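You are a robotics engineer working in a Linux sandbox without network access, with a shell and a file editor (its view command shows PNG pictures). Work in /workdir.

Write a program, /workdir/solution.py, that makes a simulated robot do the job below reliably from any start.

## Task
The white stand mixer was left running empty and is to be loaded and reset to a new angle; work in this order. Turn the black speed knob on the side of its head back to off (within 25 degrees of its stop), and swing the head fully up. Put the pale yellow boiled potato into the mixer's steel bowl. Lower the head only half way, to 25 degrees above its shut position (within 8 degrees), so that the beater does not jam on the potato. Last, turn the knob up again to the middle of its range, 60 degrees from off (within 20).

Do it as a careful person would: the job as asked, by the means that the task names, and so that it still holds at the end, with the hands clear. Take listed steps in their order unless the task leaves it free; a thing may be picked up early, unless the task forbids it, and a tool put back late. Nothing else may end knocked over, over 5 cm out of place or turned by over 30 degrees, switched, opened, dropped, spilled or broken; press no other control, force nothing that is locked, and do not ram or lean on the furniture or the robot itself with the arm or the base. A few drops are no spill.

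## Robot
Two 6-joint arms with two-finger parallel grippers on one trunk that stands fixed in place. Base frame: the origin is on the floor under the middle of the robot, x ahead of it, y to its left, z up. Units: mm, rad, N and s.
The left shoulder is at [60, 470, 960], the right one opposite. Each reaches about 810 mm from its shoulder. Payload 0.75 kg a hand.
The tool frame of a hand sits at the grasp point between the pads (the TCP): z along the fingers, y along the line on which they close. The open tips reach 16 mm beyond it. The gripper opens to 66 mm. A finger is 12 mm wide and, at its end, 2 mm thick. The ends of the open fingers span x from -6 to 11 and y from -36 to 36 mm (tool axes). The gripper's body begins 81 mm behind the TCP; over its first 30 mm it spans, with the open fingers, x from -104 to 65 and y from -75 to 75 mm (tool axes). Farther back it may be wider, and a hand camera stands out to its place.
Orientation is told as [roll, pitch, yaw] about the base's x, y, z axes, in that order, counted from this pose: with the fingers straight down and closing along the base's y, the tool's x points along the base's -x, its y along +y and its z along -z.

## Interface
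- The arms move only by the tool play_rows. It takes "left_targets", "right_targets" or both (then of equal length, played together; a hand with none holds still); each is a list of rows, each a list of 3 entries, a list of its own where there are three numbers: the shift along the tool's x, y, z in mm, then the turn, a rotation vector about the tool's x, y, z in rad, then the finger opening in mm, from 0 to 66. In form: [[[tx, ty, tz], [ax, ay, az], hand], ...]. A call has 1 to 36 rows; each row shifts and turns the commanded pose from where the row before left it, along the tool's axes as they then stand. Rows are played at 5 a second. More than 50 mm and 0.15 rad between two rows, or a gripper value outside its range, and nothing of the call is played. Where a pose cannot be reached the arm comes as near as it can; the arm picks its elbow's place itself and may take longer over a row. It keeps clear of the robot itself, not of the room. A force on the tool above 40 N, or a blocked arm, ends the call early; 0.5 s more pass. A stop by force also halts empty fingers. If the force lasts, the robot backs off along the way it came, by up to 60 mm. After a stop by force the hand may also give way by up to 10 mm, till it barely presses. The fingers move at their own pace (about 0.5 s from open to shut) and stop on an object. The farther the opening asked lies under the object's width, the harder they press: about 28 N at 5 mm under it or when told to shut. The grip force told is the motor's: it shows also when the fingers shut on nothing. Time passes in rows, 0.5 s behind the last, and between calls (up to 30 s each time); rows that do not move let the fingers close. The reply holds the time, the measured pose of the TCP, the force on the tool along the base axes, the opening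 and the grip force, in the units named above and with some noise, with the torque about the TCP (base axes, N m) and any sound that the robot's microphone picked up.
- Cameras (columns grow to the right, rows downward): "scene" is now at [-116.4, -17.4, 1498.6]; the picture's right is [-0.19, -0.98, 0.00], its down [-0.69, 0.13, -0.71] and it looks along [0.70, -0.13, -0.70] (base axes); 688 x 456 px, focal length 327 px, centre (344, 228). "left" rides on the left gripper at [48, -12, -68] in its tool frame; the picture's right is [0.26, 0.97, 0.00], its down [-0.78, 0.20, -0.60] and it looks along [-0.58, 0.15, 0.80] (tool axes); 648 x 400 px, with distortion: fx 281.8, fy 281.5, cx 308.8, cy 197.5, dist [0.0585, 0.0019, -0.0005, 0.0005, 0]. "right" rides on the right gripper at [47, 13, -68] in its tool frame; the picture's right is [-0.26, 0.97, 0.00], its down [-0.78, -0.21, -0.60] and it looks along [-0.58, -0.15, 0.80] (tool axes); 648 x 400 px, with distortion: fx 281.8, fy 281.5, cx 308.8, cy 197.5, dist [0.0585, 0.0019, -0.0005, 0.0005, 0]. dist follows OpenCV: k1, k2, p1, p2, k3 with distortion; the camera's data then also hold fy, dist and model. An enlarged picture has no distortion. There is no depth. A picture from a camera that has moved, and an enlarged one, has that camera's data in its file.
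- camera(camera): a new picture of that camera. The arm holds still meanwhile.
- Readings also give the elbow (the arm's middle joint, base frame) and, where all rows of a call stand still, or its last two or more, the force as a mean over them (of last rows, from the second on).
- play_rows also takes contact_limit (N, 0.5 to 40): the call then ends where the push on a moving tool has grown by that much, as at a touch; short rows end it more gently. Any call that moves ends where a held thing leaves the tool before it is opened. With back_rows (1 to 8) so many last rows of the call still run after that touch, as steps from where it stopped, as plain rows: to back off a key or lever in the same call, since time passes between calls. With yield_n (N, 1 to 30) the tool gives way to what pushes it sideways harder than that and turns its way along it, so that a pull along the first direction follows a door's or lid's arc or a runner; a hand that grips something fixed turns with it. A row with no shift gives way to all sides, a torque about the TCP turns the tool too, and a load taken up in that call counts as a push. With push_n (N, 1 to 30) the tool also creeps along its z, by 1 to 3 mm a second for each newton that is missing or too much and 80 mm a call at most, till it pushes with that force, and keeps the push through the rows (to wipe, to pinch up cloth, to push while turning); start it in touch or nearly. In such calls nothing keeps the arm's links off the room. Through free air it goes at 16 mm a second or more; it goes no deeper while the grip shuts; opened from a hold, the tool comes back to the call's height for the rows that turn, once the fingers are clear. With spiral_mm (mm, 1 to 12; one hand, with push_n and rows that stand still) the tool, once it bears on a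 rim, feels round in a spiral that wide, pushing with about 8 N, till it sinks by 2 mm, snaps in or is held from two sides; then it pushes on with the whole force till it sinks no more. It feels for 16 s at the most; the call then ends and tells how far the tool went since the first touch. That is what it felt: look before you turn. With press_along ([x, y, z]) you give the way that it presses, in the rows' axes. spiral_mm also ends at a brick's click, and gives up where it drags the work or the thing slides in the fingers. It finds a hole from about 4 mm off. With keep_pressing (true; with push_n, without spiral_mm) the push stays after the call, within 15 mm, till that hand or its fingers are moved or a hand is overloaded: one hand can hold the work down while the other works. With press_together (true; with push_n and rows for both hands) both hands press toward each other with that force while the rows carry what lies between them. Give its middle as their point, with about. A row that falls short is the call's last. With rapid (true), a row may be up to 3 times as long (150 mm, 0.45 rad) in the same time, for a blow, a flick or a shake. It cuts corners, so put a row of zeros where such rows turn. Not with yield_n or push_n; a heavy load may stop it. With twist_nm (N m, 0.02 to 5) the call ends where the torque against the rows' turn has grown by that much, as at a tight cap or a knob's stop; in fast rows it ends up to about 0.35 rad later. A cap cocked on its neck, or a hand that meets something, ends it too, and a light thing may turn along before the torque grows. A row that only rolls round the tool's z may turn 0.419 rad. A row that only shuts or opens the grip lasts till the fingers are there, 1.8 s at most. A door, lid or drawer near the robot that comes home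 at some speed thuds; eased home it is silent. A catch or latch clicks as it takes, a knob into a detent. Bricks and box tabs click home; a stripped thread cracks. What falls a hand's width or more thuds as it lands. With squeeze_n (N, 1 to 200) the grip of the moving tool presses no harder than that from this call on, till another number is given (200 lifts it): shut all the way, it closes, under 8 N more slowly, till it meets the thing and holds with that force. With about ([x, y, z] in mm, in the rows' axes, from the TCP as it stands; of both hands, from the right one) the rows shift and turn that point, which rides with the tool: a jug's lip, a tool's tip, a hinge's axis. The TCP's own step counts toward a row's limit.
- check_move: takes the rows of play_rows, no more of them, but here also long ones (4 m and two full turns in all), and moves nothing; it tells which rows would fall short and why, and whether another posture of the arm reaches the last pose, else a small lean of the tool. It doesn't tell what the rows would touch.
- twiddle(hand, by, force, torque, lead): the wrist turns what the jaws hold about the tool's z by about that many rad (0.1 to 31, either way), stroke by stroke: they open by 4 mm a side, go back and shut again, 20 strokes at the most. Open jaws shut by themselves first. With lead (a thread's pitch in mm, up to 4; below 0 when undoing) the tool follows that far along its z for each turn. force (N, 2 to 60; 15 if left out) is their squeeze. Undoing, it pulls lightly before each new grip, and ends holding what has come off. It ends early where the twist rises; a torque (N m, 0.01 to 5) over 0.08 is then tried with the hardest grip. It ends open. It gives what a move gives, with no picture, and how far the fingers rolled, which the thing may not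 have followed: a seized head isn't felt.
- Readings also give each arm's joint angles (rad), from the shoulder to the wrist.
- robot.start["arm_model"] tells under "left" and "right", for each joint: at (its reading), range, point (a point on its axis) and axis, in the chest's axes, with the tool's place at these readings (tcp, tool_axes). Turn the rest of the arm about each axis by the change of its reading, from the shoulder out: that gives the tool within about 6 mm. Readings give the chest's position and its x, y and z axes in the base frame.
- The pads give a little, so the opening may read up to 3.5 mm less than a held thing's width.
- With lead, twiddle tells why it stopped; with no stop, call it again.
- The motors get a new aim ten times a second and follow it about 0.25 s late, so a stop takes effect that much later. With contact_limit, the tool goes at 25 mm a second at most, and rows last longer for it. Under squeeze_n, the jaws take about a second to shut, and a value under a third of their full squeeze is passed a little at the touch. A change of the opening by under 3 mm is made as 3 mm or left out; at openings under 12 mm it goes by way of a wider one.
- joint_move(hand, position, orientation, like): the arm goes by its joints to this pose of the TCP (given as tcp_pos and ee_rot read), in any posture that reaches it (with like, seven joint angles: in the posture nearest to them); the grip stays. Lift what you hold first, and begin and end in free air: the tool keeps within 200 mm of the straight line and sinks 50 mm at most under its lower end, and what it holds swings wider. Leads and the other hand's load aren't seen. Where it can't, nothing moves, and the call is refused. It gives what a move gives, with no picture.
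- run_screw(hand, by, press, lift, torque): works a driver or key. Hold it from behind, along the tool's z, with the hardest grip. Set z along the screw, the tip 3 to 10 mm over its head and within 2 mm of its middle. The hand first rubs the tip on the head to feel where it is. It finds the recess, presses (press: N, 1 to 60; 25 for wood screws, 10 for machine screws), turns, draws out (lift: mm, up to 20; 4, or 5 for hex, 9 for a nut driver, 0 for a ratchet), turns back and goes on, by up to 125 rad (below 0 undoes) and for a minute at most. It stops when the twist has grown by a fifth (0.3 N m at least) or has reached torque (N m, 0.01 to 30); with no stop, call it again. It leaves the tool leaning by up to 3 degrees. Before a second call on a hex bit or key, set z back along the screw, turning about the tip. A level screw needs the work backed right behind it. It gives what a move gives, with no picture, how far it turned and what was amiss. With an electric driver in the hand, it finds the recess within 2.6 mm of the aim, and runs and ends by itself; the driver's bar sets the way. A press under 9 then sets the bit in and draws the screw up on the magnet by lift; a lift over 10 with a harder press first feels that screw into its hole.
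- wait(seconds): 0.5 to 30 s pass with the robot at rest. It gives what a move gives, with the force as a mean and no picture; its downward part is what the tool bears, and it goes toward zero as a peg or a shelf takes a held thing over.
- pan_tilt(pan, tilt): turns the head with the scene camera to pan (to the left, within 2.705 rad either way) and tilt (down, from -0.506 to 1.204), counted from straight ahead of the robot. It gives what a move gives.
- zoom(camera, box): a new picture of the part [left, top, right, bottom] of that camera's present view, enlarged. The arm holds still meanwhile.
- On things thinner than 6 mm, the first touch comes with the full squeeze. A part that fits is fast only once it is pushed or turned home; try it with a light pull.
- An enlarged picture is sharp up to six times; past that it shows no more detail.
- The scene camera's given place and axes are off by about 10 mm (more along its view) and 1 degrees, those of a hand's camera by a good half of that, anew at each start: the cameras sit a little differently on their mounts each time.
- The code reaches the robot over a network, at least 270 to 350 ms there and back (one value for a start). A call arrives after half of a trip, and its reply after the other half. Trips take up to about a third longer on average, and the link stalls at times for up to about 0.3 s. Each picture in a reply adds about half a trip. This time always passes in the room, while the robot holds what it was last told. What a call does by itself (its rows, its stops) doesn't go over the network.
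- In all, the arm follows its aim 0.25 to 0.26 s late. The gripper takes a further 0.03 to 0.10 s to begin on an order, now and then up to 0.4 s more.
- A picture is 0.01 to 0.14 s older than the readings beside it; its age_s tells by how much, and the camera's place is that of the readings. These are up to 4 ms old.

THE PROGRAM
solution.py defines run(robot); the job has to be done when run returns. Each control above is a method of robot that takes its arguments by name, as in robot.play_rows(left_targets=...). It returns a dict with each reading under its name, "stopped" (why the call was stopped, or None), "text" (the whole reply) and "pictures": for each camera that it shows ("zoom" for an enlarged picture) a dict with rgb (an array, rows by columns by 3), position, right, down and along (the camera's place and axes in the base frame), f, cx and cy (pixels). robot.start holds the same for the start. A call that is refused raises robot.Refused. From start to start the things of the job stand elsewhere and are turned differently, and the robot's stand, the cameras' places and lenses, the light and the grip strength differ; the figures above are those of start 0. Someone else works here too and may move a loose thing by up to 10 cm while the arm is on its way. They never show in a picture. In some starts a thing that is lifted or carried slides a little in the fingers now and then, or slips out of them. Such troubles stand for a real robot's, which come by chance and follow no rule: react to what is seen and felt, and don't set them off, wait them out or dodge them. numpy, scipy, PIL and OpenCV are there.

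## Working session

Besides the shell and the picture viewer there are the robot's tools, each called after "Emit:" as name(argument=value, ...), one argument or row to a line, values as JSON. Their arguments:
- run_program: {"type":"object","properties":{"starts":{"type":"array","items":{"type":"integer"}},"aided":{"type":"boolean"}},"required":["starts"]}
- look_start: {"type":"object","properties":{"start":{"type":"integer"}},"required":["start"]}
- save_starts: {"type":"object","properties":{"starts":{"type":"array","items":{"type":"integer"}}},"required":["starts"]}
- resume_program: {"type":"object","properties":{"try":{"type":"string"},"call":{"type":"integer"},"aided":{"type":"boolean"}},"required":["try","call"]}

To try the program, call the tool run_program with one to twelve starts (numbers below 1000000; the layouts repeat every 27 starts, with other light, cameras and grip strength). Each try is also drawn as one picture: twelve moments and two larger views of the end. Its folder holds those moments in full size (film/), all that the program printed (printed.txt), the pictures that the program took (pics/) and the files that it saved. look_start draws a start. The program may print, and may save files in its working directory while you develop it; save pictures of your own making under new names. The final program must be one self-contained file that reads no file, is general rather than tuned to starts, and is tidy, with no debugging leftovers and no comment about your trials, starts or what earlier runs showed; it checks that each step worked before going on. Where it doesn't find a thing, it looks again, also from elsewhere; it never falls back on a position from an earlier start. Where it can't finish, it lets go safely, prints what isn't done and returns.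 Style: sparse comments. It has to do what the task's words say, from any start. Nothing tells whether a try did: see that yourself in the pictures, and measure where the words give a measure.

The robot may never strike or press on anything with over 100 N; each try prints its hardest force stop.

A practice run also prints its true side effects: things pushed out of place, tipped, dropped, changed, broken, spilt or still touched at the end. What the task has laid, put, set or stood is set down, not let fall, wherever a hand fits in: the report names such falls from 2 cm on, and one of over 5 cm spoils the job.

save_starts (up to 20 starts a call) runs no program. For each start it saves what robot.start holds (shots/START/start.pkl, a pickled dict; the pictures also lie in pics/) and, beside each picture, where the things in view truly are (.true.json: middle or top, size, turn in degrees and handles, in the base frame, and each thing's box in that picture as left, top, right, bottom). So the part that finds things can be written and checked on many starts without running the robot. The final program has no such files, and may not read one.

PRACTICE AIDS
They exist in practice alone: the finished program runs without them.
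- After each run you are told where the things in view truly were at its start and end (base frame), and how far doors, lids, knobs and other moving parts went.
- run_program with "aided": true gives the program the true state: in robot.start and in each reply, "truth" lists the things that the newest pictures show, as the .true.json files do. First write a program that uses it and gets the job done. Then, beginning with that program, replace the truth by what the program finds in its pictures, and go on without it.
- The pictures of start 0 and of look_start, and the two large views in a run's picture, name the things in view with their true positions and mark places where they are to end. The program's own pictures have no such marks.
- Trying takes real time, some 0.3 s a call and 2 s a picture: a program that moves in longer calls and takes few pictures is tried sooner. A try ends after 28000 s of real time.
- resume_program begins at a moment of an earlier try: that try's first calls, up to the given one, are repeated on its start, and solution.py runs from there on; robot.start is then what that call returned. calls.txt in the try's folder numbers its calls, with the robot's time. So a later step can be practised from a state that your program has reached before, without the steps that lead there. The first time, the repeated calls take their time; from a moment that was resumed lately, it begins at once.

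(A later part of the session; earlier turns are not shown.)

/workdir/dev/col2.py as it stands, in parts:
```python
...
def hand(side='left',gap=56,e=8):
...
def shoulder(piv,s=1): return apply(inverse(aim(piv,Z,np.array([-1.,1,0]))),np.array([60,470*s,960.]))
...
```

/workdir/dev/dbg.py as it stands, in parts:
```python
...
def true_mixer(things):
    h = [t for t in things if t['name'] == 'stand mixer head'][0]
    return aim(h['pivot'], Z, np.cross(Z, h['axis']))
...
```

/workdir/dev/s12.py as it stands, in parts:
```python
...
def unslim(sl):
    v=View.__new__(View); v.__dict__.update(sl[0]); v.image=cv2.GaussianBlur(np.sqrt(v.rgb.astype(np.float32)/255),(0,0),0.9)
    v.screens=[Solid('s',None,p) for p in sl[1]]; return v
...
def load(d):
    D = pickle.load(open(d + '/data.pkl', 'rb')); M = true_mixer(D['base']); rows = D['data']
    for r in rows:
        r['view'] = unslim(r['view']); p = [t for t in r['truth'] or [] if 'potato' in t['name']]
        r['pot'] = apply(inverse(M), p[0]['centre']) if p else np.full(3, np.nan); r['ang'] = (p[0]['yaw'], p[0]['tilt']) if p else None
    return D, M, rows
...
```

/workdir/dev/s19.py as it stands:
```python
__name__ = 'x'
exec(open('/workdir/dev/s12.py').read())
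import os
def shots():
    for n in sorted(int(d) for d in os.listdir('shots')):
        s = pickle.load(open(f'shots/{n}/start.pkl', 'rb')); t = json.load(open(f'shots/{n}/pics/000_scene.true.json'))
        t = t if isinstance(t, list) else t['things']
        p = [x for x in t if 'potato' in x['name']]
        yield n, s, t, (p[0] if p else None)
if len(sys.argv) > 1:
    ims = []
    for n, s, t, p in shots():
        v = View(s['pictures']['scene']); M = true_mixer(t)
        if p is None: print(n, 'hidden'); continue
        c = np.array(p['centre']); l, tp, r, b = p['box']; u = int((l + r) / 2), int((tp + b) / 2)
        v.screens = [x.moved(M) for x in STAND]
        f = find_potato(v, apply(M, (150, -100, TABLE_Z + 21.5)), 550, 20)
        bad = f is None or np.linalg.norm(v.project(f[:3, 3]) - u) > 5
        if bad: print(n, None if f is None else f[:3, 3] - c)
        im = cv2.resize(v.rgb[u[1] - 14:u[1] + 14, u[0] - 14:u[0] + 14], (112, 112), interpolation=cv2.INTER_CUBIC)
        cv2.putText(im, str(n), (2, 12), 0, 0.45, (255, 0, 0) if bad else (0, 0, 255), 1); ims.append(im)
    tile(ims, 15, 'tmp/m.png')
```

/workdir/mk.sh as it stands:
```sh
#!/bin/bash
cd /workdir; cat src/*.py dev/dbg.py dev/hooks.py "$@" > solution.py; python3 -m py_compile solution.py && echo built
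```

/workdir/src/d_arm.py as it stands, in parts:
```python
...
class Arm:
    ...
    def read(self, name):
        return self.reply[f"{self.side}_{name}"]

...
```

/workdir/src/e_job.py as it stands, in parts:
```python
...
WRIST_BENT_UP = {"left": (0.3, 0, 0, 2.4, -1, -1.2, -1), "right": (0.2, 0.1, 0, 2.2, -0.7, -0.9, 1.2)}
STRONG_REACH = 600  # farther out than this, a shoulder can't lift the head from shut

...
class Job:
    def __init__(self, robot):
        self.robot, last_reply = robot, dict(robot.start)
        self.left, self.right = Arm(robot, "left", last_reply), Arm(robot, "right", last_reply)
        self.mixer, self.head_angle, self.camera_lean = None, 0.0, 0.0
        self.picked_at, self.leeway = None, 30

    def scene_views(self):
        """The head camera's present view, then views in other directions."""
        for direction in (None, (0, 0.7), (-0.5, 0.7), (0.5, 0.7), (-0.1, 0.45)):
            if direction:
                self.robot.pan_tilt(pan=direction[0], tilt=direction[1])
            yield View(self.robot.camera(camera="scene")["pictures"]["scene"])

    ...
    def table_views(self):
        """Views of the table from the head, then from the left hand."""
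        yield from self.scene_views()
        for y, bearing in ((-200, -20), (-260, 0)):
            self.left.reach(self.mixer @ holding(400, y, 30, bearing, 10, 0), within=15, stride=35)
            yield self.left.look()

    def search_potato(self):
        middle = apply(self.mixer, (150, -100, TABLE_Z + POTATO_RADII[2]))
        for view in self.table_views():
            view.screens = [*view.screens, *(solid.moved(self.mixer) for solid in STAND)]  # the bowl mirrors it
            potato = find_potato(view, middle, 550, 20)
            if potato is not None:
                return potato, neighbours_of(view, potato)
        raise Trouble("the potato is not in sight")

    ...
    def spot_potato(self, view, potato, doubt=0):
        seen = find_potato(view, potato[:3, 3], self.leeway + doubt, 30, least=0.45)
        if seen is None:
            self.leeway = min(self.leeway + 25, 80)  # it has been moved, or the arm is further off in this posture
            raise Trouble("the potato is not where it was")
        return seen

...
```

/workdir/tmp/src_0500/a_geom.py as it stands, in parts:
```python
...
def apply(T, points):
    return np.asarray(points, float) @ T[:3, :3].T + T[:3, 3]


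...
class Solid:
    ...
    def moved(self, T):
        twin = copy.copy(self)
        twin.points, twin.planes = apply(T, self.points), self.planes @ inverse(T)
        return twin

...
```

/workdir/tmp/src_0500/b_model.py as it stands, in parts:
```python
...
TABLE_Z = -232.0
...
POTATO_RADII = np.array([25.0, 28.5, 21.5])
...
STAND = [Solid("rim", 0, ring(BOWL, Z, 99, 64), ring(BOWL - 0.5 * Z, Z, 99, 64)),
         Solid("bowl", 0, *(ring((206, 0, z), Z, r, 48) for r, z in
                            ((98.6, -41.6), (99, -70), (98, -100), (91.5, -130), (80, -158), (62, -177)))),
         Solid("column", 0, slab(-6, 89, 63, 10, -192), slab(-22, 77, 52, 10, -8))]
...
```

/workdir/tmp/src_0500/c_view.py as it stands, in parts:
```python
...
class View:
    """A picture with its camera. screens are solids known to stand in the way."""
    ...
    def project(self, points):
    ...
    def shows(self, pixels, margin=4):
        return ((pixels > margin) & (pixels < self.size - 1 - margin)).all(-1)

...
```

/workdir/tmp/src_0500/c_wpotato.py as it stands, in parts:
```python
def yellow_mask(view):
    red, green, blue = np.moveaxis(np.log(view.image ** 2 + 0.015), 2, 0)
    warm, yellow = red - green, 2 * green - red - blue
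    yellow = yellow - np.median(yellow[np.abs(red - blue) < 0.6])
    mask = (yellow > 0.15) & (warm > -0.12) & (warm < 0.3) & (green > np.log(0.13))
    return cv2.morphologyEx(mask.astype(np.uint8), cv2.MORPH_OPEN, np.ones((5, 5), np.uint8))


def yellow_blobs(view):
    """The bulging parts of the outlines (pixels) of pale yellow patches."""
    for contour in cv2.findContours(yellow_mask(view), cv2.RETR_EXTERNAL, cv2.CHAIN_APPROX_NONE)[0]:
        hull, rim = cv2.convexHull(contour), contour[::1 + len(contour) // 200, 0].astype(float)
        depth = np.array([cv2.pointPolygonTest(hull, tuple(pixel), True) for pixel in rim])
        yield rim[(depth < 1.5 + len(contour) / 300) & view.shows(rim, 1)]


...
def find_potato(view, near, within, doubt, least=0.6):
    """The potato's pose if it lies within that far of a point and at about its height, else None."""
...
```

View /workdir/tmp/m.png

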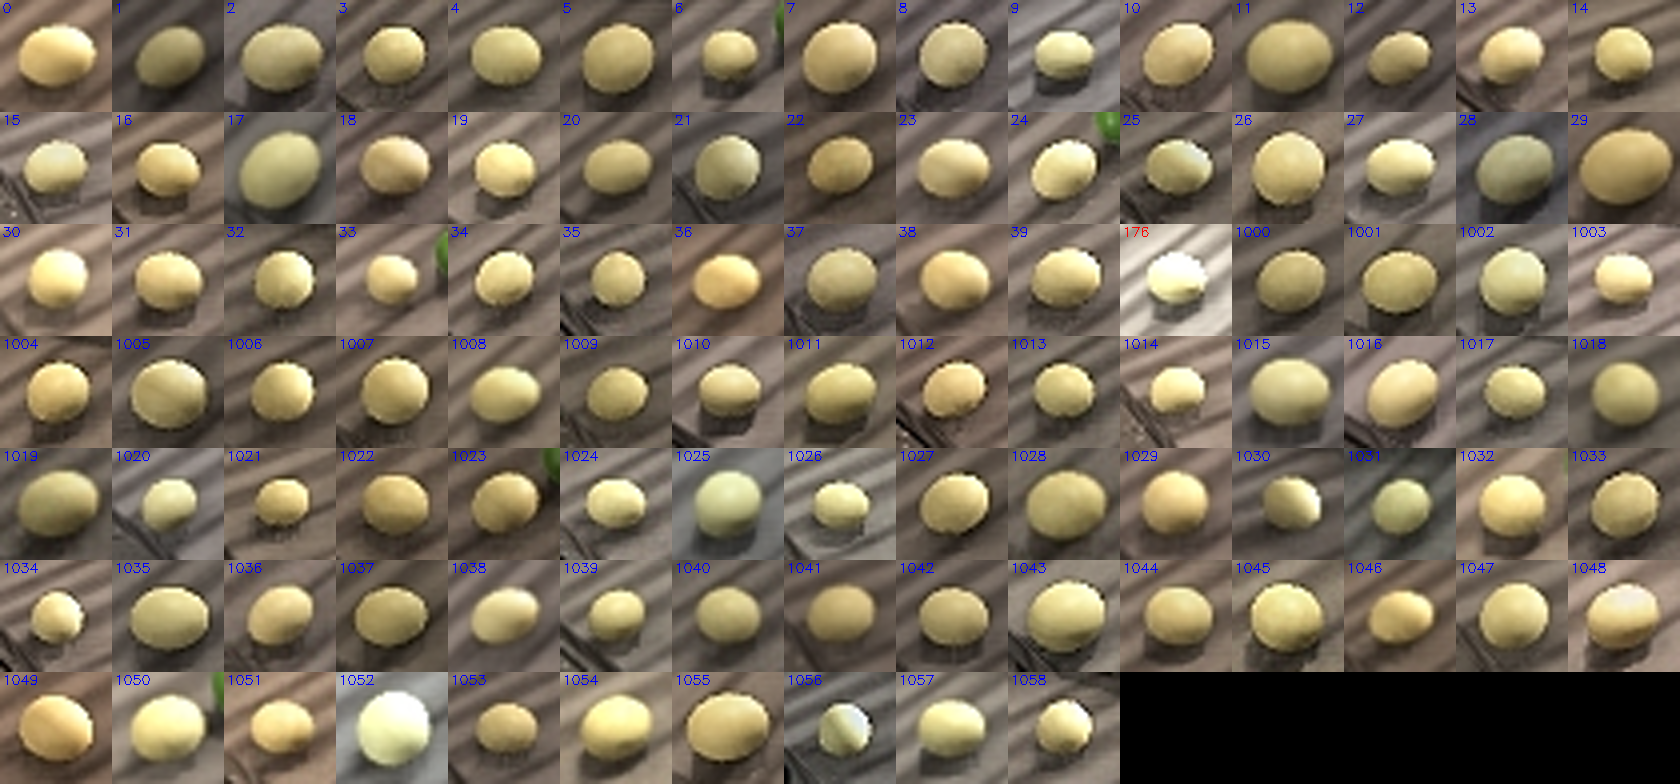

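```bash
cd /workdir && cat > dev/s20.py <<'E'
import sys; mode = sys.argv.pop()
exec(open('/workdir/dev/s19.py').read())
import multiprocessing as mp
old_blobs = yellow_blobs
def new_blobs(view):
    yellow = yellow_mask(view)
    labels = cv2.connectedComponents(yellow | (view.image[..., 1] > 0.97))[1]
    for mask in (yellow, np.isin(labels, labels[yellow > 0]).astype(np.uint8)):
        for contour in cv2.findContours(mask, cv2.RETR_EXTERNAL, cv2.CHAIN_APPROX_NONE)[0]:
            hull, rim = cv2.convexHull(contour), contour[::1 + len(contour) // 200, 0].astype(float)
            depth = np.array([cv2.pointPolygonTest(hull, tuple(pixel), True) for pixel in rim])
            yield rim[(depth < 1.5 + len(contour) / 300) & view.shows(rim, 1)]
def bright(v, g):
    v = copy.copy(v); v.rgb = np.clip(v.rgb * g, 0, 255).astype(np.uint8); v.image = cv2.GaussianBlur(np.sqrt(v.rgb.astype(np.float32) / 255), (0, 0), 0.9); return v
if mode == 'scene':
    S = list(shots())
    for g in (0.75, 1.0, 1.3, 1.6):
        for name, fn in (('old', old_blobs), ('new', new_blobs)):
            yellow_blobs = fn; none = []; wrong = []
            for n, s, t, p in S:
                v = bright(View(s['pictures']['scene']), g); M = true_mixer(t); l, tp, r, b = p['box']
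                v.screens = [x.moved(M) for x in STAND]
                f = find_potato(v, np.array([60, 470, 781.]), 820, 20)
                if f is None: none.append(n)
                elif np.linalg.norm(v.project(f[:3, 3]) - ((l + r) / 2, (tp + b) / 2)) > 5: wrong.append(n)
            print(g, name, 'none', len(none), none[:8], 'wrong', wrong)
else:
    R = [r for f in sorted(glob.glob('runs/*/rec.pkl'))[-30:] for r in pickle.load(open(f, 'rb')) if r[0] == 'potato' and r[4] == 30 and r[6] is not None]
    print(len(R))
    for g in (1.0, 1.3, 1.6):
        for name, fn in (('old', old_blobs), ('new', new_blobs)):
            yellow_blobs = fn; e = []
            for _, sl, near, within, doubt, least, res in R:
                f = find_potato(bright(unslim(sl), g), near, within, doubt, least)
                e.append(np.nan if f is None else np.linalg.norm(f[:3, 3] - res[:3, 3]))
            e = np.array(e); print(g, name, 'none', np.isnan(e).sum(), 'pct 50,90,97,100', np.nanpercentile(e, [50, 90, 97, 100]))
E
export OMP_NUM_THREADS=1 OPENBLAS_NUM_THREADS=1; (timeout 550 python3 dev/s20.py scene > tmp/o1.txt 2>&1 &  timeout 550 python3 dev/s20.py hand > tmp/o2.txt 2>&1; wait); cat tmp/o1.txt tmp/o2.txt
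```

```text
0.75 old none 1 [176] wrong []
0.75 new none 1 [176] wrong []
1.0 old none 1 [176] wrong []
1.0 new none 0 [] wrong []
1.3 old none 14 [9, 27, 30, 33, 176, 1003, 1014, 1026] wrong []
1.3 new none 1 [176] wrong []
1.6 old none 44 [6, 9, 14, 15, 19, 24, 27, 30] wrong []
1.6 new none 7 [30, 176, 1003, 1014, 1026, 1052, 1054] wrong []
203
1.0 old none 0 pct 50,90,97,100 [ 0.0  0.0  0.0  0.0]
1.0 new none 0 pct 50,90,97,100 [ 0.0  0.8  2.9  5.9]
1.3 old none 1 pct 50,90,97,100 [  1.4   4.5   6.9  17.6]
1.3 new none 1 pct 50,90,97,100 [  1.0   3.7   5.8  10.3]
1.6 old none 6 pct 50,90,97,100 [  3.0  11.8  18.1  28.9]
1.6 new none 4 pct 50,90,97,100 [  2.4  10.1  15.0  28.9]
```

```bash
cd /workdir && python3 - <<'E'
import glob
def rep(old, new):
    f = [f for f in glob.glob('src/*.py') if old in open(f).read()][0]; s = open(f).read(); assert s.count(old) == 1; open(f, 'w').write(s.replace(old, new))
rep('''    """The bulging parts of the outlines (pixels) of pale yellow patches."""
    for contour in cv2.findContours(yellow_mask(view), cv2.RETR_EXTERNAL, cv2.CHAIN_APPROX_NONE)[0]:
        hull, rim = cv2.convexHull(contour), contour[::1 + len(contour) // 200, 0].astype(float)
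        depth = np.array([cv2.pointPolygonTest(hull, tuple(pixel), True) for pixel in rim])
        yield rim[(depth < 1.5 + len(contour) / 300) & view.shows(rim, 1)]
''', '''    """The bulging parts of the outlines (pixels) of pale yellow patches, without and with the glare on them."""
    yellow = yellow_mask(view)
    labels = cv2.connectedComponents(yellow | (view.image[..., 1] > 0.97))[1]
    for mask in (yellow, np.isin(labels, labels[yellow > 0]).astype(np.uint8)):
        for contour in cv2.findContours(mask, cv2.RETR_EXTERNAL, cv2.CHAIN_APPROX_NONE)[0]:
            hull, rim = cv2.convexHull(contour), contour[::1 + len(contour) // 200, 0].astype(float)
            depth = np.array([cv2.pointPolygonTest(hull, tuple(pixel), True) for pixel in rim])
            yield rim[(depth < 1.5 + len(contour) / 300) & view.shows(rim, 1)]
''')
rep("self.picked_at, self.leeway = None, 30", "self.picked_at, self.misses = None, 0")
rep('''        """Views of the table from the head, then from the left hand."""
        yield from self.scene_views()
''', '''        """Views of the table from the head, unless they keep misleading, then from the left hand."""
        if self.misses < 3:
            yield from self.scene_views()
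''')
rep('''        middle = apply(self.mixer, (150, -100, TABLE_Z + POTATO_RADII[2]))
''', '''        below_shoulder = np.r_[self.left.shoulder[:2], self.mixer[2, 3] + TABLE_Z + POTATO_RADII[2]]
''')
rep("find_potato(view, middle, 550, 20)", "find_potato(view, below_shoulder, FULL_REACH, 20)")
rep('''        seen = find_potato(view, potato[:3, 3], self.leeway + doubt, 30, least=0.45)
        if seen is None:
            self.leeway = min(self.leeway + 25, 80)  # it has been moved, or the arm is further off in this posture
''', '''        leeway = min(30 + 25 * self.misses, 80)  # a miss may also mean that the arm is far off in this posture
        seen = find_potato(view, potato[:3, 3], leeway + doubt, 30, least=0.45)
        if seen is None:
            self.misses += 1
''')
rep("STRONG_REACH = 600", "FULL_REACH = 840\nSTRONG_REACH = 600")
E
head -3 runs/032_start169/calls.txt | cut -c1-200; awk '{for(i=1;i<=NF;i++) if ($i+0>120 && $i+0<136 && i<6) {print; break}}' runs/032_start169/calls.txt | cut -c1-160 | head -12; grep -h "grip left [345]" runs/03[12]*/full.txt | awk '{printf "%s/%s ", $3, $4}'; echo;  grep -h "grip right [45]" runs/03[12]*/full.txt | awk '{printf "%s/%s ", $3, $4}'; grep -c thud runs/032*/full.txt | tr '\n' ' '; grep -n "^ #1[0-9] potato" runs/032_start169/full.txt | cut -c1-100
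```

```text
1 0.5 s camera
2 6.2 s camera
3 6.8 s zoom
61 120.2 s play_rows
62 120.6 s camera
63 123.2 s play_rows
64 127.0 s play_rows
65 129.9 s play_rows
66 133.3 s play_rows
67 135.3 s play_rows
121 247.9 s play_rows
122 249.9 s play_rows
123 251.9 s play_rows
124 254.0 s play_rows
125 256.3 s play_rows
53.1/5.1 46.8/5.4 52.8/5.3 47.8/2.4 47.1/6.4 46.8/6.0 46.8/4.4 47.0/5.6 54.3/6.6 48.1/5.2 51.4/7.3 46.8/3.0 44.8/4.6 50.7/4.6 51.5/6.2 51.5/5.5 46.6/5.0 51.2/6.8 46.5/6.4 46.6/4.3 47.5/6.9 
43.7/7.1 42.0/5.5 42.6/5.9 42.7/5.7 42.9/6.9 42.4/4.8 43.0/6.1 42.4/5.6 42.4/5.2 44.8/5.0 42.4/5.4 45.9/4.4 42.3/5.3 43.7/6.3 42.7/5.7 44.4/6.4 42.9/6.7 42.6/3.6 42.6/5.2 runs/032_start166/full.txt:0 runs/032_start167/full.txt:0 runs/032_start168/full.txt:0 runs/032_start169/full.txt:0 runs/032_start170/full.txt:0 runs/032_start171/full.txt:0 runs/032_start172/full.txt:0 runs/032_start173/full.txt:0 runs/032_start174/full.txt:0 runs/032_start175/full.txt:0 runs/032_start176/full.txt:0 runs/032_start177/full.txt:0 22: #10 potato (array([689.1, 225.9, 763.9]), array([ 88.1, 259.2,   0.9]), 83)
23: #11 potato (array([682.4, 225. , 763.7]), array([-6.7, -0.8, -0.2]), 67)
25: #12 potato (array([685.3, 184.4, 778. ]), array([  2.9, -40.6,  14.3]), 59)
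26: #13 potato (array([686.9, 188.4, 777.4]), array([ 1.6,  3.9, -0.6]), 69)
27: #14 potato (array([684.4, 195.4, 775.9]), array([-2.5,  7. , -1.5]), 70)
33: #16 potato (array([674.4, 223.4, 757.4]), array([ 73.4, 256.7,  -5.6]), 74)
34: #17 potato (array([671.7, 218.3, 754.5]), array([-2.7, -5. , -2.9]), 40)
36: #18 potato (array([665.1, 189.7, 764.7]), array([ -6.6, -28.7,  10.2]), 39)
37: #19 potato (array([665.2, 196.1, 765.4]), array([0.1, 6.4, 0.7]), 41)
```

```bash
cd /workdir && ./mk.sh
```

```text
built
```

Emit:
run_program(
  starts=[176,178,179,180,181,182,183,184,185,186,187,188],
)

```text
start 176: the program ran to its end; ended at 325 s after 162 calls; force stops 1, the hardest at 40 N; side effects: none; picture: runs/036_start176/film.png
truly, at the start (base frame, mm): stand mixer speed dial middle [539.0, -161.0, 1048.0], turned to 60.0 degrees (shut 0.0, open 120.0); stand mixer head middle [538.0, -57.0, 1046.0], turned to -0.0 degrees (shut 0.0, open 50.0); boiled potato middle [689.0, 279.0, 781.0], turned -46.0 degrees; mixer bowl middle [468.0, -13.0, 876.0], turned -135.0 degrees
truly, at the end (base frame, mm): stand mixer speed dial middle [556.0, -179.0, 1063.0], turned to 60.2 degrees (shut 0.0, open 120.0); stand mixer head middle [559.0, -78.0, 1088.0], turned to 22.0 degrees (shut 0.0, open 50.0); boiled potato middle [500.0, 21.0, 830.0], turned -78.0 degrees; mixer bowl middle [468.0, -13.0, 876.0], turned -135.0 degrees; stand mixer beater middle [465.0, 16.0, 976.0], turned to 15892.1 degrees (shut 0.0, open 180.0); stand mixer middle [530.0, -50.0, 872.0], turned -135.0 degrees
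truly, parts that move: stand mixer speed dial turns from 0 (shut) to 120 (open) degrees: 60 at the start, -0 to 60.6 on the way, 60.2 at the end; stand mixer head turns from 0 (shut) to 50 (open) degrees: -0 at the start, -0 to 50 on the way, 22 at the end; stand mixer beater turns from 0 (shut) to 180 (open) degrees: 6567 at the start, 6567 to 15892.1 on the way, 15892.1 at the end
  !! right t 105.7 stopped in row 4 (right hand): the force on the tool passed its limit at 40 N (the readings
Done.

start 178: the program ran to its end; ended at 308 s after 148 calls; force stops 1, the hardest at 40 N; side effects: none; picture: runs/036_start178/film.png
truly, at the start (base frame, mm): stand mixer speed dial middle [504.0, -196.0, 1048.0], turned to 60.0 degrees (shut 0.0, open 120.0); stand mixer head middle [503.0, -92.0, 1046.0], turned to -0.0 degrees (shut 0.0, open 50.0); boiled potato middle [619.0, 236.0, 781.0], turned -23.0 degrees; mixer bowl middle [433.0, -48.0, 876.0], turned -135.0 degrees
truly, at the end (base frame, mm): stand mixer speed dial middle [522.0, -214.0, 1063.0], turned to 60.2 degrees (shut 0.0, open 120.0); stand mixer head middle [524.0, -114.0, 1089.0], turned to 22.7 degrees (shut 0.0, open 50.0); boiled potato middle [459.0, -29.0, 829.0], turned -82.0 degrees; mixer bowl middle [433.0, -48.0, 876.0], turned -135.0 degrees; stand mixer beater middle [429.0, -19.0, 978.0], turned to 16460.9 degrees (shut 0.0, open 180.0); stand mixer middle [495.0, -85.0, 872.0], turned -135.0 degrees
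truly, parts that move: stand mixer speed dial turns from 0 (shut) to 120 (open) degrees: 60 at the start, -0 to 60.4 on the way, 60.2 at the end; stand mixer head turns from 0 (shut) to 50 (open) degrees: -0 at the start, -0 to 50 on the way, 22.7 at the end; stand mixer beater turns from 0 (shut) to 180 (open) degrees: 6768.6 at the start, 6768.6 to 16460.9 on the way, 16460.9 at the end
  !! right t 72.7 stopped in row 3 (right hand): the force on the tool passed its limit at 40 N (the readings 
Trying to put the potato into the bowl: the potato is not where it was
Done.

start 179: the program ran to its end; ended at 289 s after 146 calls; force stops 0; side effects: none; picture: runs/036_start179/film.png
truly, at the start (base frame, mm): stand mixer speed dial middle [539.0, -232.0, 1048.0], turned to 60.0 degrees (shut 0.0, open 120.0); stand mixer head middle [538.0, -128.0, 1046.0], turned to -0.0 degrees (shut 0.0, open 50.0); boiled potato middle [554.0, 130.0, 781.0], turned -135.0 degrees; mixer bowl middle [468.0, -84.0, 876.0], turned -135.0 degrees
truly, at the end (base frame, mm): stand mixer speed dial middle [559.0, -252.0, 1064.0], turned to 60.1 degrees (shut 0.0, open 120.0); stand mixer head middle [562.0, -152.0, 1093.0], turned to 24.9 degrees (shut 0.0, open 50.0); boiled potato middle [498.0, -80.0, 829.0], turned -138.0 degrees; mixer bowl middle [468.0, -84.0, 876.0], turned -135.0 degrees; stand mixer beater middle [464.0, -54.0, 987.0], turned to 15485.3 degrees (shut 0.0, open 180.0); stand mixer middle [530.0, -120.0, 872.0], turned -135.0 degrees
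truly, parts that move: stand mixer speed dial turns from 0 (shut) to 120 (open) degrees: 60 at the start, -0 to 61.1 on the way, 60.1 at the end; stand mixer head turns from 0 (shut) to 50 (open) degrees: -0 at the start, -0 to 50 on the way, 24.9 at the end; stand mixer beater turns from 0 (shut) to 180 (open) degrees: 6315 at the start, 6315 to 15485.3 on the way, 15485.3 at the end
Done.

start 180: the program ran to its end; ended at 210 s after 100 calls; force stops 0; side effects: none; picture: runs/036_start180/film.png
truly, at the start (base frame, mm): stand mixer speed dial middle [539.0, -232.0, 1048.0], turned to 60.0 degrees (shut 0.0, open 120.0); stand mixer head middle [538.0, -128.0, 1046.0], turned to -0.0 degrees (shut 0.0, open 50.0); boiled potato middle [698.0, 183.0, 781.0], turned 151.0 degrees; mixer bowl middle [468.0, -84.0, 876.0], turned -135.0 degrees
truly, at the end (base frame, mm): stand mixer speed dial middle [582.0, -275.0, 1066.0], turned to 0.0 degrees (shut 0.0, open 120.0); stand mixer head middle [599.0, -188.0, 1122.0], turned to 50.0 degrees (shut 0.0, open 50.0); boiled potato middle [770.0, 155.0, 781.0], turned 157.0 degrees; mixer bowl middle [468.0, -84.0, 876.0], turned -135.0 degrees; stand mixer beater middle [478.0, -68.0, 1084.0], turned to 11686.7 degrees (shut 0.0, open 180.0); stand mixer middle [530.0, -120.0, 872.0], turned -135.0 degrees
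truly, parts that move: stand mixer speed dial turns from 0 (shut) to 120 (open) degrees: 60 at the start, -0 to 60.1 on the way, 0 at the end; stand mixer head turns from 0 (shut) to 50 (open) degrees: -0 at the start, -0 to 50 on the way, 50 at the end; stand mixer beater turns from 0 (shut) to 180 (open) degrees: 6459 at the start, 6459 to 11686.7 on the way, 11686.7 at the end
Trying to put the potato into the bowl: the potato is not where it was
  !! left t 119.2 None [] F [-4.2  2.8  3.2] q [0.4, 1.07, 0.0, 0.22, -0.01, 1.59, 0.01] time: 119.2|left_tcp_
  !! left t 130.9 None [] F [-24.3   7.4   4.7] q [0.36, 1.22, 0.0, 0.58, 0.49, 0.53, -0.63] time: 130.9|left_
  !! left t 133.2 None [] F [-5.9  1.3  3.1] q [0.36, 1.23, 0.0, 0.57, 0.49, 0.53, -0.63] time: 133.2|left_tcp
Trying to put the potato into the bowl: the left hand stopped 11 mm short
  !! left t 147.4 None [] F [-8.   4.4  2.1] q [0.4, 1.06, 0.0, 0.23, -0.0, 1.58, 0.01] time: 147.4|left_tcp_p
  !! left t 150.6 None [] F [-0.6  0.1 -4.1] q [0.41, 1.01, 0.0, 0.22, -0.0, 1.62, 0.0] time: 150.6|left_tcp_p
Trying to put the potato into the bowl: the left hand stopped 23 mm short
  !! left t 160.2 None [] F [ 4.5 -1.9  0.7] q [0.41, 1.07, 0.0, 0.26, 0.0, 1.57, 0.01] time: 160.2|left_tcp_p
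  !! left t 164.7 None [] F [ 3.9 -1.2 -6.6] q [0.41, 0.99, 0.0, 0.26, 0.0, 1.66, 0.0] time: 164.7|left_tcp_po
Trying to put the potato into the bowl: the potato is not where it was
  !! left t 174.6 None [] F [ 3.1 -0.8  1.6] q [0.4, 1.05, 0.0, 0.24, -0.01, 1.6, 0.01] time: 174.6|left_tcp_p
  !! left t 177.8 None [] F [-3.6  2.7 -1.1] q [0.41, 0.97, 0.0, 0.23, -0.01, 1.61, 0.01] time: 177.8|left_tcp
Trying to put the potato into the bowl: the left hand stopped 23 mm short
  !! left t 187.2 None [] F [-8.   4.4  1.5] q [0.41, 1.06, 0.0, 0.25, -0.01, 1.59, 0.01] time: 187.2|left_tcp
  !! left t 199.2 None [] F [ 4.7 -0.7  3.6] q [0.38, 1.23, 0.0, 0.54, 0.43, 0.56, -0.56] time: 199.2|left_tcp
  !! left t 201.6 None [] F [ 5.3 -3.1  5.4] q [0.37, 1.23, 0.0, 0.54, 0.44, 0.56, -0.58] time: 201.6|left_tcp
Trying to put the potato into the bowl: the left hand stopped 21 mm short
Not done: put the potato into the bowl, lower the head half way, turn the knob to its middle, see that the hea

start 181: the program ran to its end; ended at 338 s after 169 calls; force stops 1, the hardest at 40 N; side effects: boiled potato was let fall 2 cm into its place; picture: runs/036_start181/film.png
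truly, at the start (base frame, mm): stand mixer speed dial middle [539.0, -161.0, 1048.0], turned to 60.0 degrees (shut 0.0, open 120.0); stand mixer head middle [538.0, -57.0, 1046.0], turned to -0.0 degrees (shut 0.0, open 50.0); boiled potato middle [637.0, 245.0, 781.0], turned 132.0 degrees; mixer bowl middle [468.0, -13.0, 876.0], turned -135.0 degrees
truly, at the end (base frame, mm): stand mixer speed dial middle [556.0, -178.0, 1063.0], turned to 60.1 degrees (shut 0.0, open 120.0); stand mixer head middle [559.0, -77.0, 1088.0], turned to 21.8 degrees (shut 0.0, open 50.0); boiled potato middle [503.0, 15.0, 829.0], turned 107.0 degrees; mixer bowl middle [468.0, -13.0, 876.0], turned -135.0 degrees; stand mixer beater middle [465.0, 16.0, 975.0], turned to 16100.9 degrees (shut 0.0, open 180.0); stand mixer middle [530.0, -50.0, 872.0], turned -135.0 degrees
truly, parts that move: stand mixer speed dial turns from 0 (shut) to 120 (open) degrees: 60 at the start, -0 to 61.3 on the way, 60.1 at the end; stand mixer head turns from 0 (shut) to 50 (open) degrees: -0 at the start, -0 to 50 on the way, 21.8 at the end; stand mixer beater turns from 0 (shut) to 180 (open) degrees: 6333 at the start, 6333 to 16100.9 on the way, 16100.9 at the end
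  !! right t 112.5 stopped in row 3 (right hand): the force on the tool passed its limit at 40 N (the readings
Done.

start 182: the program ran to its end; ended at 281 s after 143 calls; force stops 0; side effects: none; picture: runs/036_start182/film.png
truly, at the start (base frame, mm): stand mixer speed dial middle [539.0, -232.0, 1048.0], turned to 60.0 degrees (shut 0.0, open 120.0); stand mixer head middle [538.0, -128.0, 1046.0], turned to -0.0 degrees (shut 0.0, open 50.0); boiled potato middle [665.0, 216.0, 781.0], turned 12.0 degrees; mixer bowl middle [468.0, -84.0, 876.0], turned -135.0 degrees
truly, at the end (base frame, mm): stand mixer speed dial middle [559.0, -251.0, 1064.0], turned to 60.1 degrees (shut 0.0, open 120.0); stand mixer head middle [562.0, -151.0, 1092.0], turned to 24.6 degrees (shut 0.0, open 50.0); boiled potato middle [500.0, -54.0, 831.0], turned -136.0 degrees; mixer bowl middle [468.0, -84.0, 876.0], turned -135.0 degrees; stand mixer beater middle [464.0, -54.0, 986.0], turned to 15373.7 degrees (shut 0.0, open 180.0); stand mixer middle [530.0, -120.0, 872.0], turned -135.0 degrees
truly, parts that move: stand mixer speed dial turns from 0 (shut) to 120 (open) degrees: 60 at the start, -0 to 61.2 on the way, 60.1 at the end; stand mixer head turns from 0 (shut) to 50 (open) degrees: -0 at the start, -0 to 50 on the way, 24.6 at the end; stand mixer beater turns from 0 (shut) to 180 (open) degrees: 6567 at the start, 6567 to 15373.7 on the way, 15373.7 at the end
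Done.

start 183: the program ran to its end; ended at 281 s after 142 calls; force stops 0; side effects: none; picture: runs/036_start183/film.png
truly, at the start (base frame, mm): stand mixer speed dial middle [504.0, -196.0, 1048.0], turned to 60.0 degrees (shut 0.0, open 120.0); stand mixer head middle [503.0, -92.0, 1046.0], turned to -0.0 degrees (shut 0.0, open 50.0); boiled potato middle [593.0, 243.0, 781.0], turned 75.0 degrees; mixer bowl middle [433.0, -48.0, 876.0], turned -135.0 degrees
truly, at the end (base frame, mm): stand mixer speed dial middle [523.0, -215.0, 1063.0], turned to 60.2 degrees (shut 0.0, open 120.0); stand mixer head middle [526.0, -115.0, 1091.0], turned to 23.8 degrees (shut 0.0, open 50.0); boiled potato middle [461.0, -33.0, 829.0], turned 18.0 degrees; mixer bowl middle [433.0, -48.0, 876.0], turned -135.0 degrees; stand mixer beater middle [429.0, -19.0, 982.0], turned to 15298.1 degrees (shut 0.0, open 180.0); stand mixer middle [495.0, -85.0, 872.0], turned -135.0 degrees
truly, parts that move: stand mixer speed dial turns from 0 (shut) to 120 (open) degrees: 60 at the start, -0 to 60.4 on the way, 60.2 at the end; stand mixer head turns from 0 (shut) to 50 (open) degrees: -0 at the start, -0 to 50 on the way, 23.8 at the end; stand mixer beater turns from 0 (shut) to 180 (open) degrees: 6181.8 at the start, 6181.8 to 15298.1 on the way, 15298.1 at the end
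Done.

start 184: the program ran to its end; ended at 317 s after 162 calls; force stops 1, the hardest at 40 N; side effects: none; picture: runs/036_start184/film.png
truly, at the start (base frame, mm): stand mixer speed dial middle [574.0, -196.0, 1048.0], turned to 60.0 degrees (shut 0.0, open 120.0); stand mixer head middle [574.0, -92.0, 1046.0], turned to -0.0 degrees (shut 0.0, open 50.0); boiled potato middle [679.0, 195.0, 781.0], turned 48.0 degrees; mixer bowl middle [503.0, -48.0, 876.0], turned -135.0 degrees
truly, at the end (base frame, mm): stand mixer speed dial middle [593.0, -215.0, 1063.0], turned to 60.0 degrees (shut 0.0, open 120.0); stand mixer head middle [595.0, -114.0, 1090.0], turned to 23.0 degrees (shut 0.0, open 50.0); boiled potato middle [527.0, -37.0, 829.0], turned 4.0 degrees; mixer bowl middle [503.0, -48.0, 876.0], turned -135.0 degrees; stand mixer beater middle [500.0, -19.0, 979.0], turned to 15762.5 degrees (shut 0.0, open 180.0); stand mixer middle [566.0, -85.0, 872.0], turned -135.0 degrees
truly, parts that move: stand mixer speed dial turns from 0 (shut) to 120 (open) degrees: 60 at the start, -0 to 60 on the way, 60 at the end; stand mixer head turns from 0 (shut) to 50 (open) degrees: -0 at the start, -0 to 50 on the way, 23 at the end; stand mixer beater turns from 0 (shut) to 180 (open) degrees: 6916.2 at the start, 6916.2 to 15762.5 on the way, 15762.5 at the end
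  !! right t 106.3 stopped in row 4 (right hand): the force on the tool passed its limit at 40 N (the readings
Done.

start 185: the program ran to its end; ended at 314 s after 151 calls; force stops 0; side effects: none; picture: runs/036_start185/film.png
truly, at the start (base frame, mm): stand mixer speed dial middle [539.0, -232.0, 1048.0], turned to 60.0 degrees (shut 0.0, open 120.0); stand mixer head middle [538.0, -128.0, 1046.0], turned to -0.0 degrees (shut 0.0, open 50.0); boiled potato middle [649.0, 187.0, 781.0], turned 145.0 degrees; mixer bowl middle [468.0, -84.0, 876.0], turned -135.0 degrees
truly, at the end (base frame, mm): stand mixer speed dial middle [558.0, -250.0, 1063.0], turned to 59.8 degrees (shut 0.0, open 120.0); stand mixer head middle [560.0, -150.0, 1090.0], turned to 23.3 degrees (shut 0.0, open 50.0); boiled potato middle [499.0, -67.0, 828.0], turned 82.0 degrees; mixer bowl middle [468.0, -84.0, 876.0], turned -135.0 degrees; stand mixer beater middle [465.0, -54.0, 981.0], turned to 16259.3 degrees (shut 0.0, open 180.0); stand mixer middle [530.0, -120.0, 872.0], turned -135.0 degrees
truly, parts that move: stand mixer speed dial turns from 0 (shut) to 120 (open) degrees: 60 at the start, -0 to 63.2 on the way, 59.8 at the end; stand mixer head turns from 0 (shut) to 50 (open) degrees: -0 at the start, -0 to 50 on the way, 23.3 at the end; stand mixer beater turns from 0 (shut) to 180 (open) degrees: 6833.4 at the start, 6833.4 to 16259.3 on the way, 16259.3 at the end
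Trying to put the potato into the bowl: the hand's camera has lost the bowl
Done.

start 186: the program ran to its end; ended at 369 s after 178 calls; force stops 2, the hardest at 40 N; side effects: none; picture: runs/036_start186/film.png
truly, at the start (base frame, mm): stand mixer speed dial middle [539.0, -161.0, 1048.0], turned to 60.0 degrees (shut 0.0, open 120.0); stand mixer head middle [538.0, -57.0, 1046.0], turned to -0.0 degrees (shut 0.0, open 50.0); boiled potato middle [660.0, 199.0, 781.0], turned -129.0 degrees; mixer bowl middle [468.0, -13.0, 876.0], turned -135.0 degrees
truly, at the end (base frame, mm): stand mixer speed dial middle [558.0, -180.0, 1063.0], turned to 59.9 degrees (shut 0.0, open 120.0); stand mixer head middle [560.0, -79.0, 1091.0], turned to 23.4 degrees (shut 0.0, open 50.0); boiled potato middle [498.0, -12.0, 829.0], turned -155.0 degrees; mixer bowl middle [468.0, -13.0, 876.0], turned -135.0 degrees; stand mixer beater middle [465.0, 16.0, 981.0], turned to 17501.3 degrees (shut 0.0, open 180.0); stand mixer middle [530.0, -50.0, 872.0], turned -135.0 degrees
truly, parts that move: stand mixer speed dial turns from 0 (shut) to 120 (open) degrees: 60 at the start, -0 to 60 on the way, 59.9 at the end; stand mixer head turns from 0 (shut) to 50 (open) degrees: -0 at the start, -0 to 49.6 on the way, 23.4 at the end; stand mixer beater turns from 0 (shut) to 180 (open) degrees: 6847.8 at the start, 6847.8 to 17501.3 on the way, 17501.3 at the end
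  !! right t 114.6 stopped in row 4 (right hand): the force on the tool passed its limit at 40 N (the readings
  !! right t 284.4 stopped in row 4 (right hand): the force on the tool passed its limit at 40 N (the readings
Done.

start 187: the program ran to its end; ended at 285 s after 143 calls; force stops 1, the hardest at 40 N; side effects: none; picture: runs/036_start187/film.png
truly, at the start (base frame, mm): stand mixer speed dial middle [539.0, -232.0, 1048.0], turned to 60.0 degrees (shut 0.0, open 120.0); stand mixer head middle [538.0, -128.0, 1046.0], turned to -0.0 degrees (shut 0.0, open 50.0); boiled potato middle [669.0, 231.0, 781.0], turned -10.0 degrees; mixer bowl middle [468.0, -84.0, 876.0], turned -135.0 degrees
truly, at the end (base frame, mm): stand mixer speed dial middle [559.0, -252.0, 1064.0], turned to 60.0 degrees (shut 0.0, open 120.0); stand mixer head middle [563.0, -152.0, 1093.0], turned to 25.2 degrees (shut 0.0, open 50.0); boiled potato middle [504.0, -68.0, 830.0], turned -114.0 degrees; mixer bowl middle [468.0, -84.0, 876.0], turned -135.0 degrees; stand mixer beater middle [464.0, -54.0, 988.0], turned to 16907.3 degrees (shut 0.0, open 180.0); stand mixer middle [530.0, -120.0, 872.0], turned -135.0 degrees
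truly, parts that move: stand mixer speed dial turns from 0 (shut) to 120 (open) degrees: 60 at the start, -0 to 61.7 on the way, 60 at the end; stand mixer head turns from 0 (shut) to 50 (open) degrees: -0 at the start, -0 to 50 on the way, 25.2 at the end; stand mixer beater turns from 0 (shut) to 180 (open) degrees: 7006.2 at the start, 7006.2 to 16907.3 on the way, 16907.3 at the end
  !! right t 74.5 stopped in row 3 (right hand): the force on the tool passed its limit at 40 N (the readings 
Done.

start 188: the program ran to its end; ended at 288 s after 142 calls; force stops 0; side effects: none; picture: runs/036_start188/film.png
truly, at the start (base frame, mm): stand mixer speed dial middle [504.0, -196.0, 1048.0], turned to 60.0 degrees (shut 0.0, open 120.0); stand mixer head middle [503.0, -92.0, 1046.0], turned to -0.0 degrees (shut 0.0, open 50.0); boiled potato middle [597.0, 187.0, 781.0], turned -86.0 degrees; mixer bowl middle [433.0, -48.0, 876.0], turned -135.0 degrees
truly, at the end (base frame, mm): stand mixer speed dial middle [524.0, -217.0, 1064.0], turned to 60.1 degrees (shut 0.0, open 120.0); stand mixer head middle [527.0, -117.0, 1093.0], turned to 25.2 degrees (shut 0.0, open 50.0); boiled potato middle [466.0, -30.0, 829.0], turned -151.0 degrees; mixer bowl middle [433.0, -48.0, 876.0], turned -135.0 degrees; stand mixer beater middle [429.0, -19.0, 988.0], turned to 16241.3 degrees (shut 0.0, open 180.0); stand mixer middle [495.0, -85.0, 872.0], turned -135.0 degrees
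truly, parts that move: stand mixer speed dial turns from 0 (shut) to 120 (open) degrees: 60 at the start, 0 to 61.6 on the way, 60.1 at the end; stand mixer head turns from 0 (shut) to 50 (open) degrees: -0 at the start, -0 to 50 on the way, 25.2 at the end; stand mixer beater turns from 0 (shut) to 180 (open) degrees: 6714.6 at the start, 6714.6 to 16241.3 on the way, 16241.3 at the end
Done.
```

```bash
cd /workdir && python3 - <<'E'
import pickle, numpy as np
s = pickle.load(open('shots/5/start.pkl', 'rb')); m = s['arm_model']['left']
for k in m: print(k, np.round(m[k], 2).tolist() if not isinstance(m[k], str) else m[k])
E
sed -n '/potato (/,$p' runs/036_start180/full.txt | cut -c1-175 | head -24; echo; grep -B4 -A8 "lost the bowl" runs/036_start185/full.txt | cut -c1-120
```

```text
at [0.0, -0.34, 0.0, 1.58, 0.0, 1.9, 0.0]
range [[-3.05, 3.05], [-1.82, 1.22], [0.0, 0.0], [0.03, 3.11], [-3.05, 3.05], [-1.83, 2.2], [-3.05, 3.05]]
point [[60.0, 470.0, -48.0], [60.0, 470.0, 0.0], [60.0, 470.0, 0.0], [17.1, 470.0, 302.8], [206.8, 470.0, 366.2], [301.7, 469.9, 397.9], [300.9, 469.8, 293.2]]
axis [[0.0, 0.0, -1.0], [0.0, 1.0, 0.0], [0.0, 0.0, 0.0], [0.0, 1.0, 0.0], [-0.95, 0.0, -0.32], [0.0, 1.0, -0.0], [0.01, 0.0, 1.0]]
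 #7 potato (array([702.2, 182.2, 786.4]), array([ 642.1, -287.9,   -1.8]), 108)
 #8 potato (array([694.5, 195.1, 761.8]), array([ -7.7,  12.9, -24.6]), -30)
== choose_grasp t 94.0 peak F 21 (np.float64(156.56296656954825), 40, 0) gaps 65.9 65.5
 #9 potato (array([696.7, 185.6, 765.5]), array([ 2.3, -9.5,  3.7]), -50)
 #10 potato None
Trying to put the potato into the bowl: the potato is not where it was
 #11 potato (array([779. , 156.2, 786.4]), array([ 718.9, -313.9,   -1.9]), 142)
  !! left t 119.2 None [] F [-4.2  2.8  3.2] q [0.4, 1.07, 0.0, 0.22, -0.01, 1.59, 0.01] time: 119.2|left_tcp_pos: [640.3, 222.8, 938.7]|left_ee_rot: [0.003, -0.253, -0.393]|l
 #12 potato (array([737.5, 179.6, 787.8]), array([-41.5,  23.4,   1.4]), 66)
== choose_grasp t 119.2 peak F 24 (np.float64(141.78721091132553), 50, 0) gaps 65.9 65.5
 #13 potato (array([764.9, 134.2, 773.1]), array([ 27.4, -45.4, -14.7]), -11)
 #14 potato (array([767.7, 140.3, 768.4]), array([ 2.8,  6.1, -4.7]), -22)
  !! left t 130.9 None [] F [-24.3   7.4   4.7] q [0.36, 1.22, 0.0, 0.58, 0.49, 0.53, -0.63] time: 130.9|left_tcp_pos: [736.6, 162.5, 811.0]|left_ee_rot: [-0.005, -0.888, -0.6
 #15 potato (array([770.9, 144.7, 768.8]), array([3.2, 4.4, 0.4]), 157)
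  !! left t 133.2 None [] F [-5.9  1.3  3.1] q [0.36, 1.23, 0.0, 0.57, 0.49, 0.53, -0.63] time: 133.2|left_tcp_pos: [737.4, 161.8, 811.9]|left_ee_rot: [-0.002, -0.89, -0.672]|
Trying to put the potato into the bowl: the left hand stopped 11 mm short
 #16 potato (array([780. , 156.7, 785.3]), array([ 719.9, -313.4,   -2.9]), 148)
  !! left t 147.4 None [] F [-8.   4.4  2.1] q [0.4, 1.06, 0.0, 0.23, -0.0, 1.58, 0.01] time: 147.4|left_tcp_pos: [641.8, 221.9, 948.0]|left_ee_rot: [0.0, -0.274, -0.393]|left
  !! left t 150.6 None [] F [-0.6  0.1 -4.1] q [0.41, 1.01, 0.0, 0.22, -0.0, 1.62, 0.0] time: 150.6|left_tcp_pos: [635.1, 222.4, 979.2]|left_ee_rot: [0.002, -0.295, -0.401]|le
Trying to put the potato into the bowl: the left hand stopped 23 mm short
 #17 potato (array([778.8, 156.4, 786.3]), array([ 718.7, -313.7,   -1.9]), -39)
  !! left t 160.2 None [] F [ 4.5 -1.9  0.7] q [0.41, 1.07, 0.0, 0.26, 0.0, 1.57, 0.01] time: 160.2|left_tcp_pos: [639.1, 219.7, 928.5]|left_ee_rot: [-0.002, -0.239, -0.396]|l
 #18 potato None
  !! left t 164.7 None [] F [ 3.9 -1.2 -6.6] q [0.41, 0.99, 0.0, 0.26, 0.0, 1.66, 0.0] time: 164.7|left_tcp_pos: [622.8, 225.8, 975.2]|left_ee_rot: [-0.002, -0.229, -0.403]|le

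== hand_over t 151.2 peak F 23  gaps 66.0 41.9
 #14 locate sup 0.67 [-14.4  27.6   7.2] [ 0.9  0.2 -0.1]
 #15 track 0.69 [10.4  5.2  0.8] [-0.4 -0.  -0.8]
 #16 track 0.50 [4.7 3.4 4.4] [-0.8 -0.2 -0.2]
Trying to put the potato into the bowl: the hand's camera has lost the bowl
 #17 locate sup 0.69 [ 7.8  2.3 -2. ] [-1.3  0.5  3.4]
 #18 track 0.75 [-1.7 -2.8  1.2] [ 0.5 -0.1  0.2]
 #19 track 0.81 [ 0.7 -0.4  0.5] [ 0.5 -0.3 -0. ]
 #20 track 0.86 [4.4 2.7 1.3] [ 0.3 -0.3  0.1]
 #21 track 0.62 [ 0.6  0.7 -1. ] [-0.2  0.2 -0. ]
== put_in_bowl t 241.8 peak F 26 True gaps 66.0 55.1
 yellow in bowl 0.447
== potato_in_bowl t 242.9 peak F 6 True gaps 66.0 66.0Traceback (most recent call last):
  File "<stdin>", line 3, in <module>
    return _wrapfunc(a, 'round', decimals=decimals, out=out)
    return _wrapit(obj, method, *args, **kwds)
    result = getattr(arr, method)(*args, **kwds)
numpy._core._exceptions._UFuncOutputCastingError: Cannot cast ufunc 'multiply' output from dtype('float64') to dtype('bool') with casting rule 'same_kind'
```

```bash
cd /workdir && python3 - <<'E'
import cv2, numpy as np, glob, re
ims=[cv2.resize(cv2.imread(f'runs/036_start185/l{n:02d}.jpg'),(648,400)) for n in (14,15,16,17,18,20)]
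cv2.imwrite('tmp/m.png',np.vstack([np.hstack(ims[i:i+3]) for i in (0,3)]))
out=[]
for f in sorted(glob.glob('runs/*/full.txt')):
    t=open(f).read()
    if 'not where it was' not in t: continue
    a,b=t.split('not where it was',1)
    P=lambda s:[np.array(eval('['+re.sub(r'\s+','',m)+']')) for m in re.findall(r'potato \(array\(\[([^\]]*)\]',s)]
    if P(a) and P(b): d=(P(b)[0]-P(a)[0])[:2]; out.append('%s:%.0f@%.0f'%(f.split('start')[1][:-9],np.hypot(*d),np.degrees(np.arctan2(d[1],d[0]))))
print(len(glob.glob('runs/*/full.txt')),*out)
import json
D=[]
for n in range(27):
    t=json.load(open(f'shots/{n}/pics/000_scene.true.json')); t=t if isinstance(t,list) else t['things']
    D.append(np.array([x for x in t if 'potato' in x['name']][0]['centre'][:2])-(60,470))
D=np.array(D); print(np.sort(np.hypot(*D.T)).round())
rng=np.random.default_rng(0); r=rng.uniform(40,100,20000); a=rng.uniform(0,6.283,20000)
d=np.hypot(*(D[rng.integers(27,size=20000)]+r[:,None]*np.c_[np.cos(a),np.sin(a)]).T)
print([(k,round((d>k).mean()/3*100,2)) for k in (730,740,750,760,770,780,790)])
E
```

```text
97 109:61@-18 111:92@-110 115:2@-148 116:92@-119 119:81@-120 115:1@180 144:1@162 145:76@-108 146:89@-122 155:84@-101 146:76@-98 165:78@26 0:68@-10 146:66@-128 166:73@-174 169:1@8 171:3@13 173:58@-25 178:73@-132 180:81@-19
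[573. 576. 579. 600. 604. 606. 607. 615. 619. 632. 635. 637. 646. 653.
 654. 656. 657. 658. 662. 666. 672. 674. 676. 677. 700. 702. 712.]
[(730, np.float64(3.18)), (740, np.float64(2.23)), (750, np.float64(1.39)), (760, np.float64(0.85)), (770, np.float64(0.47)), (780, np.float64(0.26)), (790, np.float64(0.13))]
```

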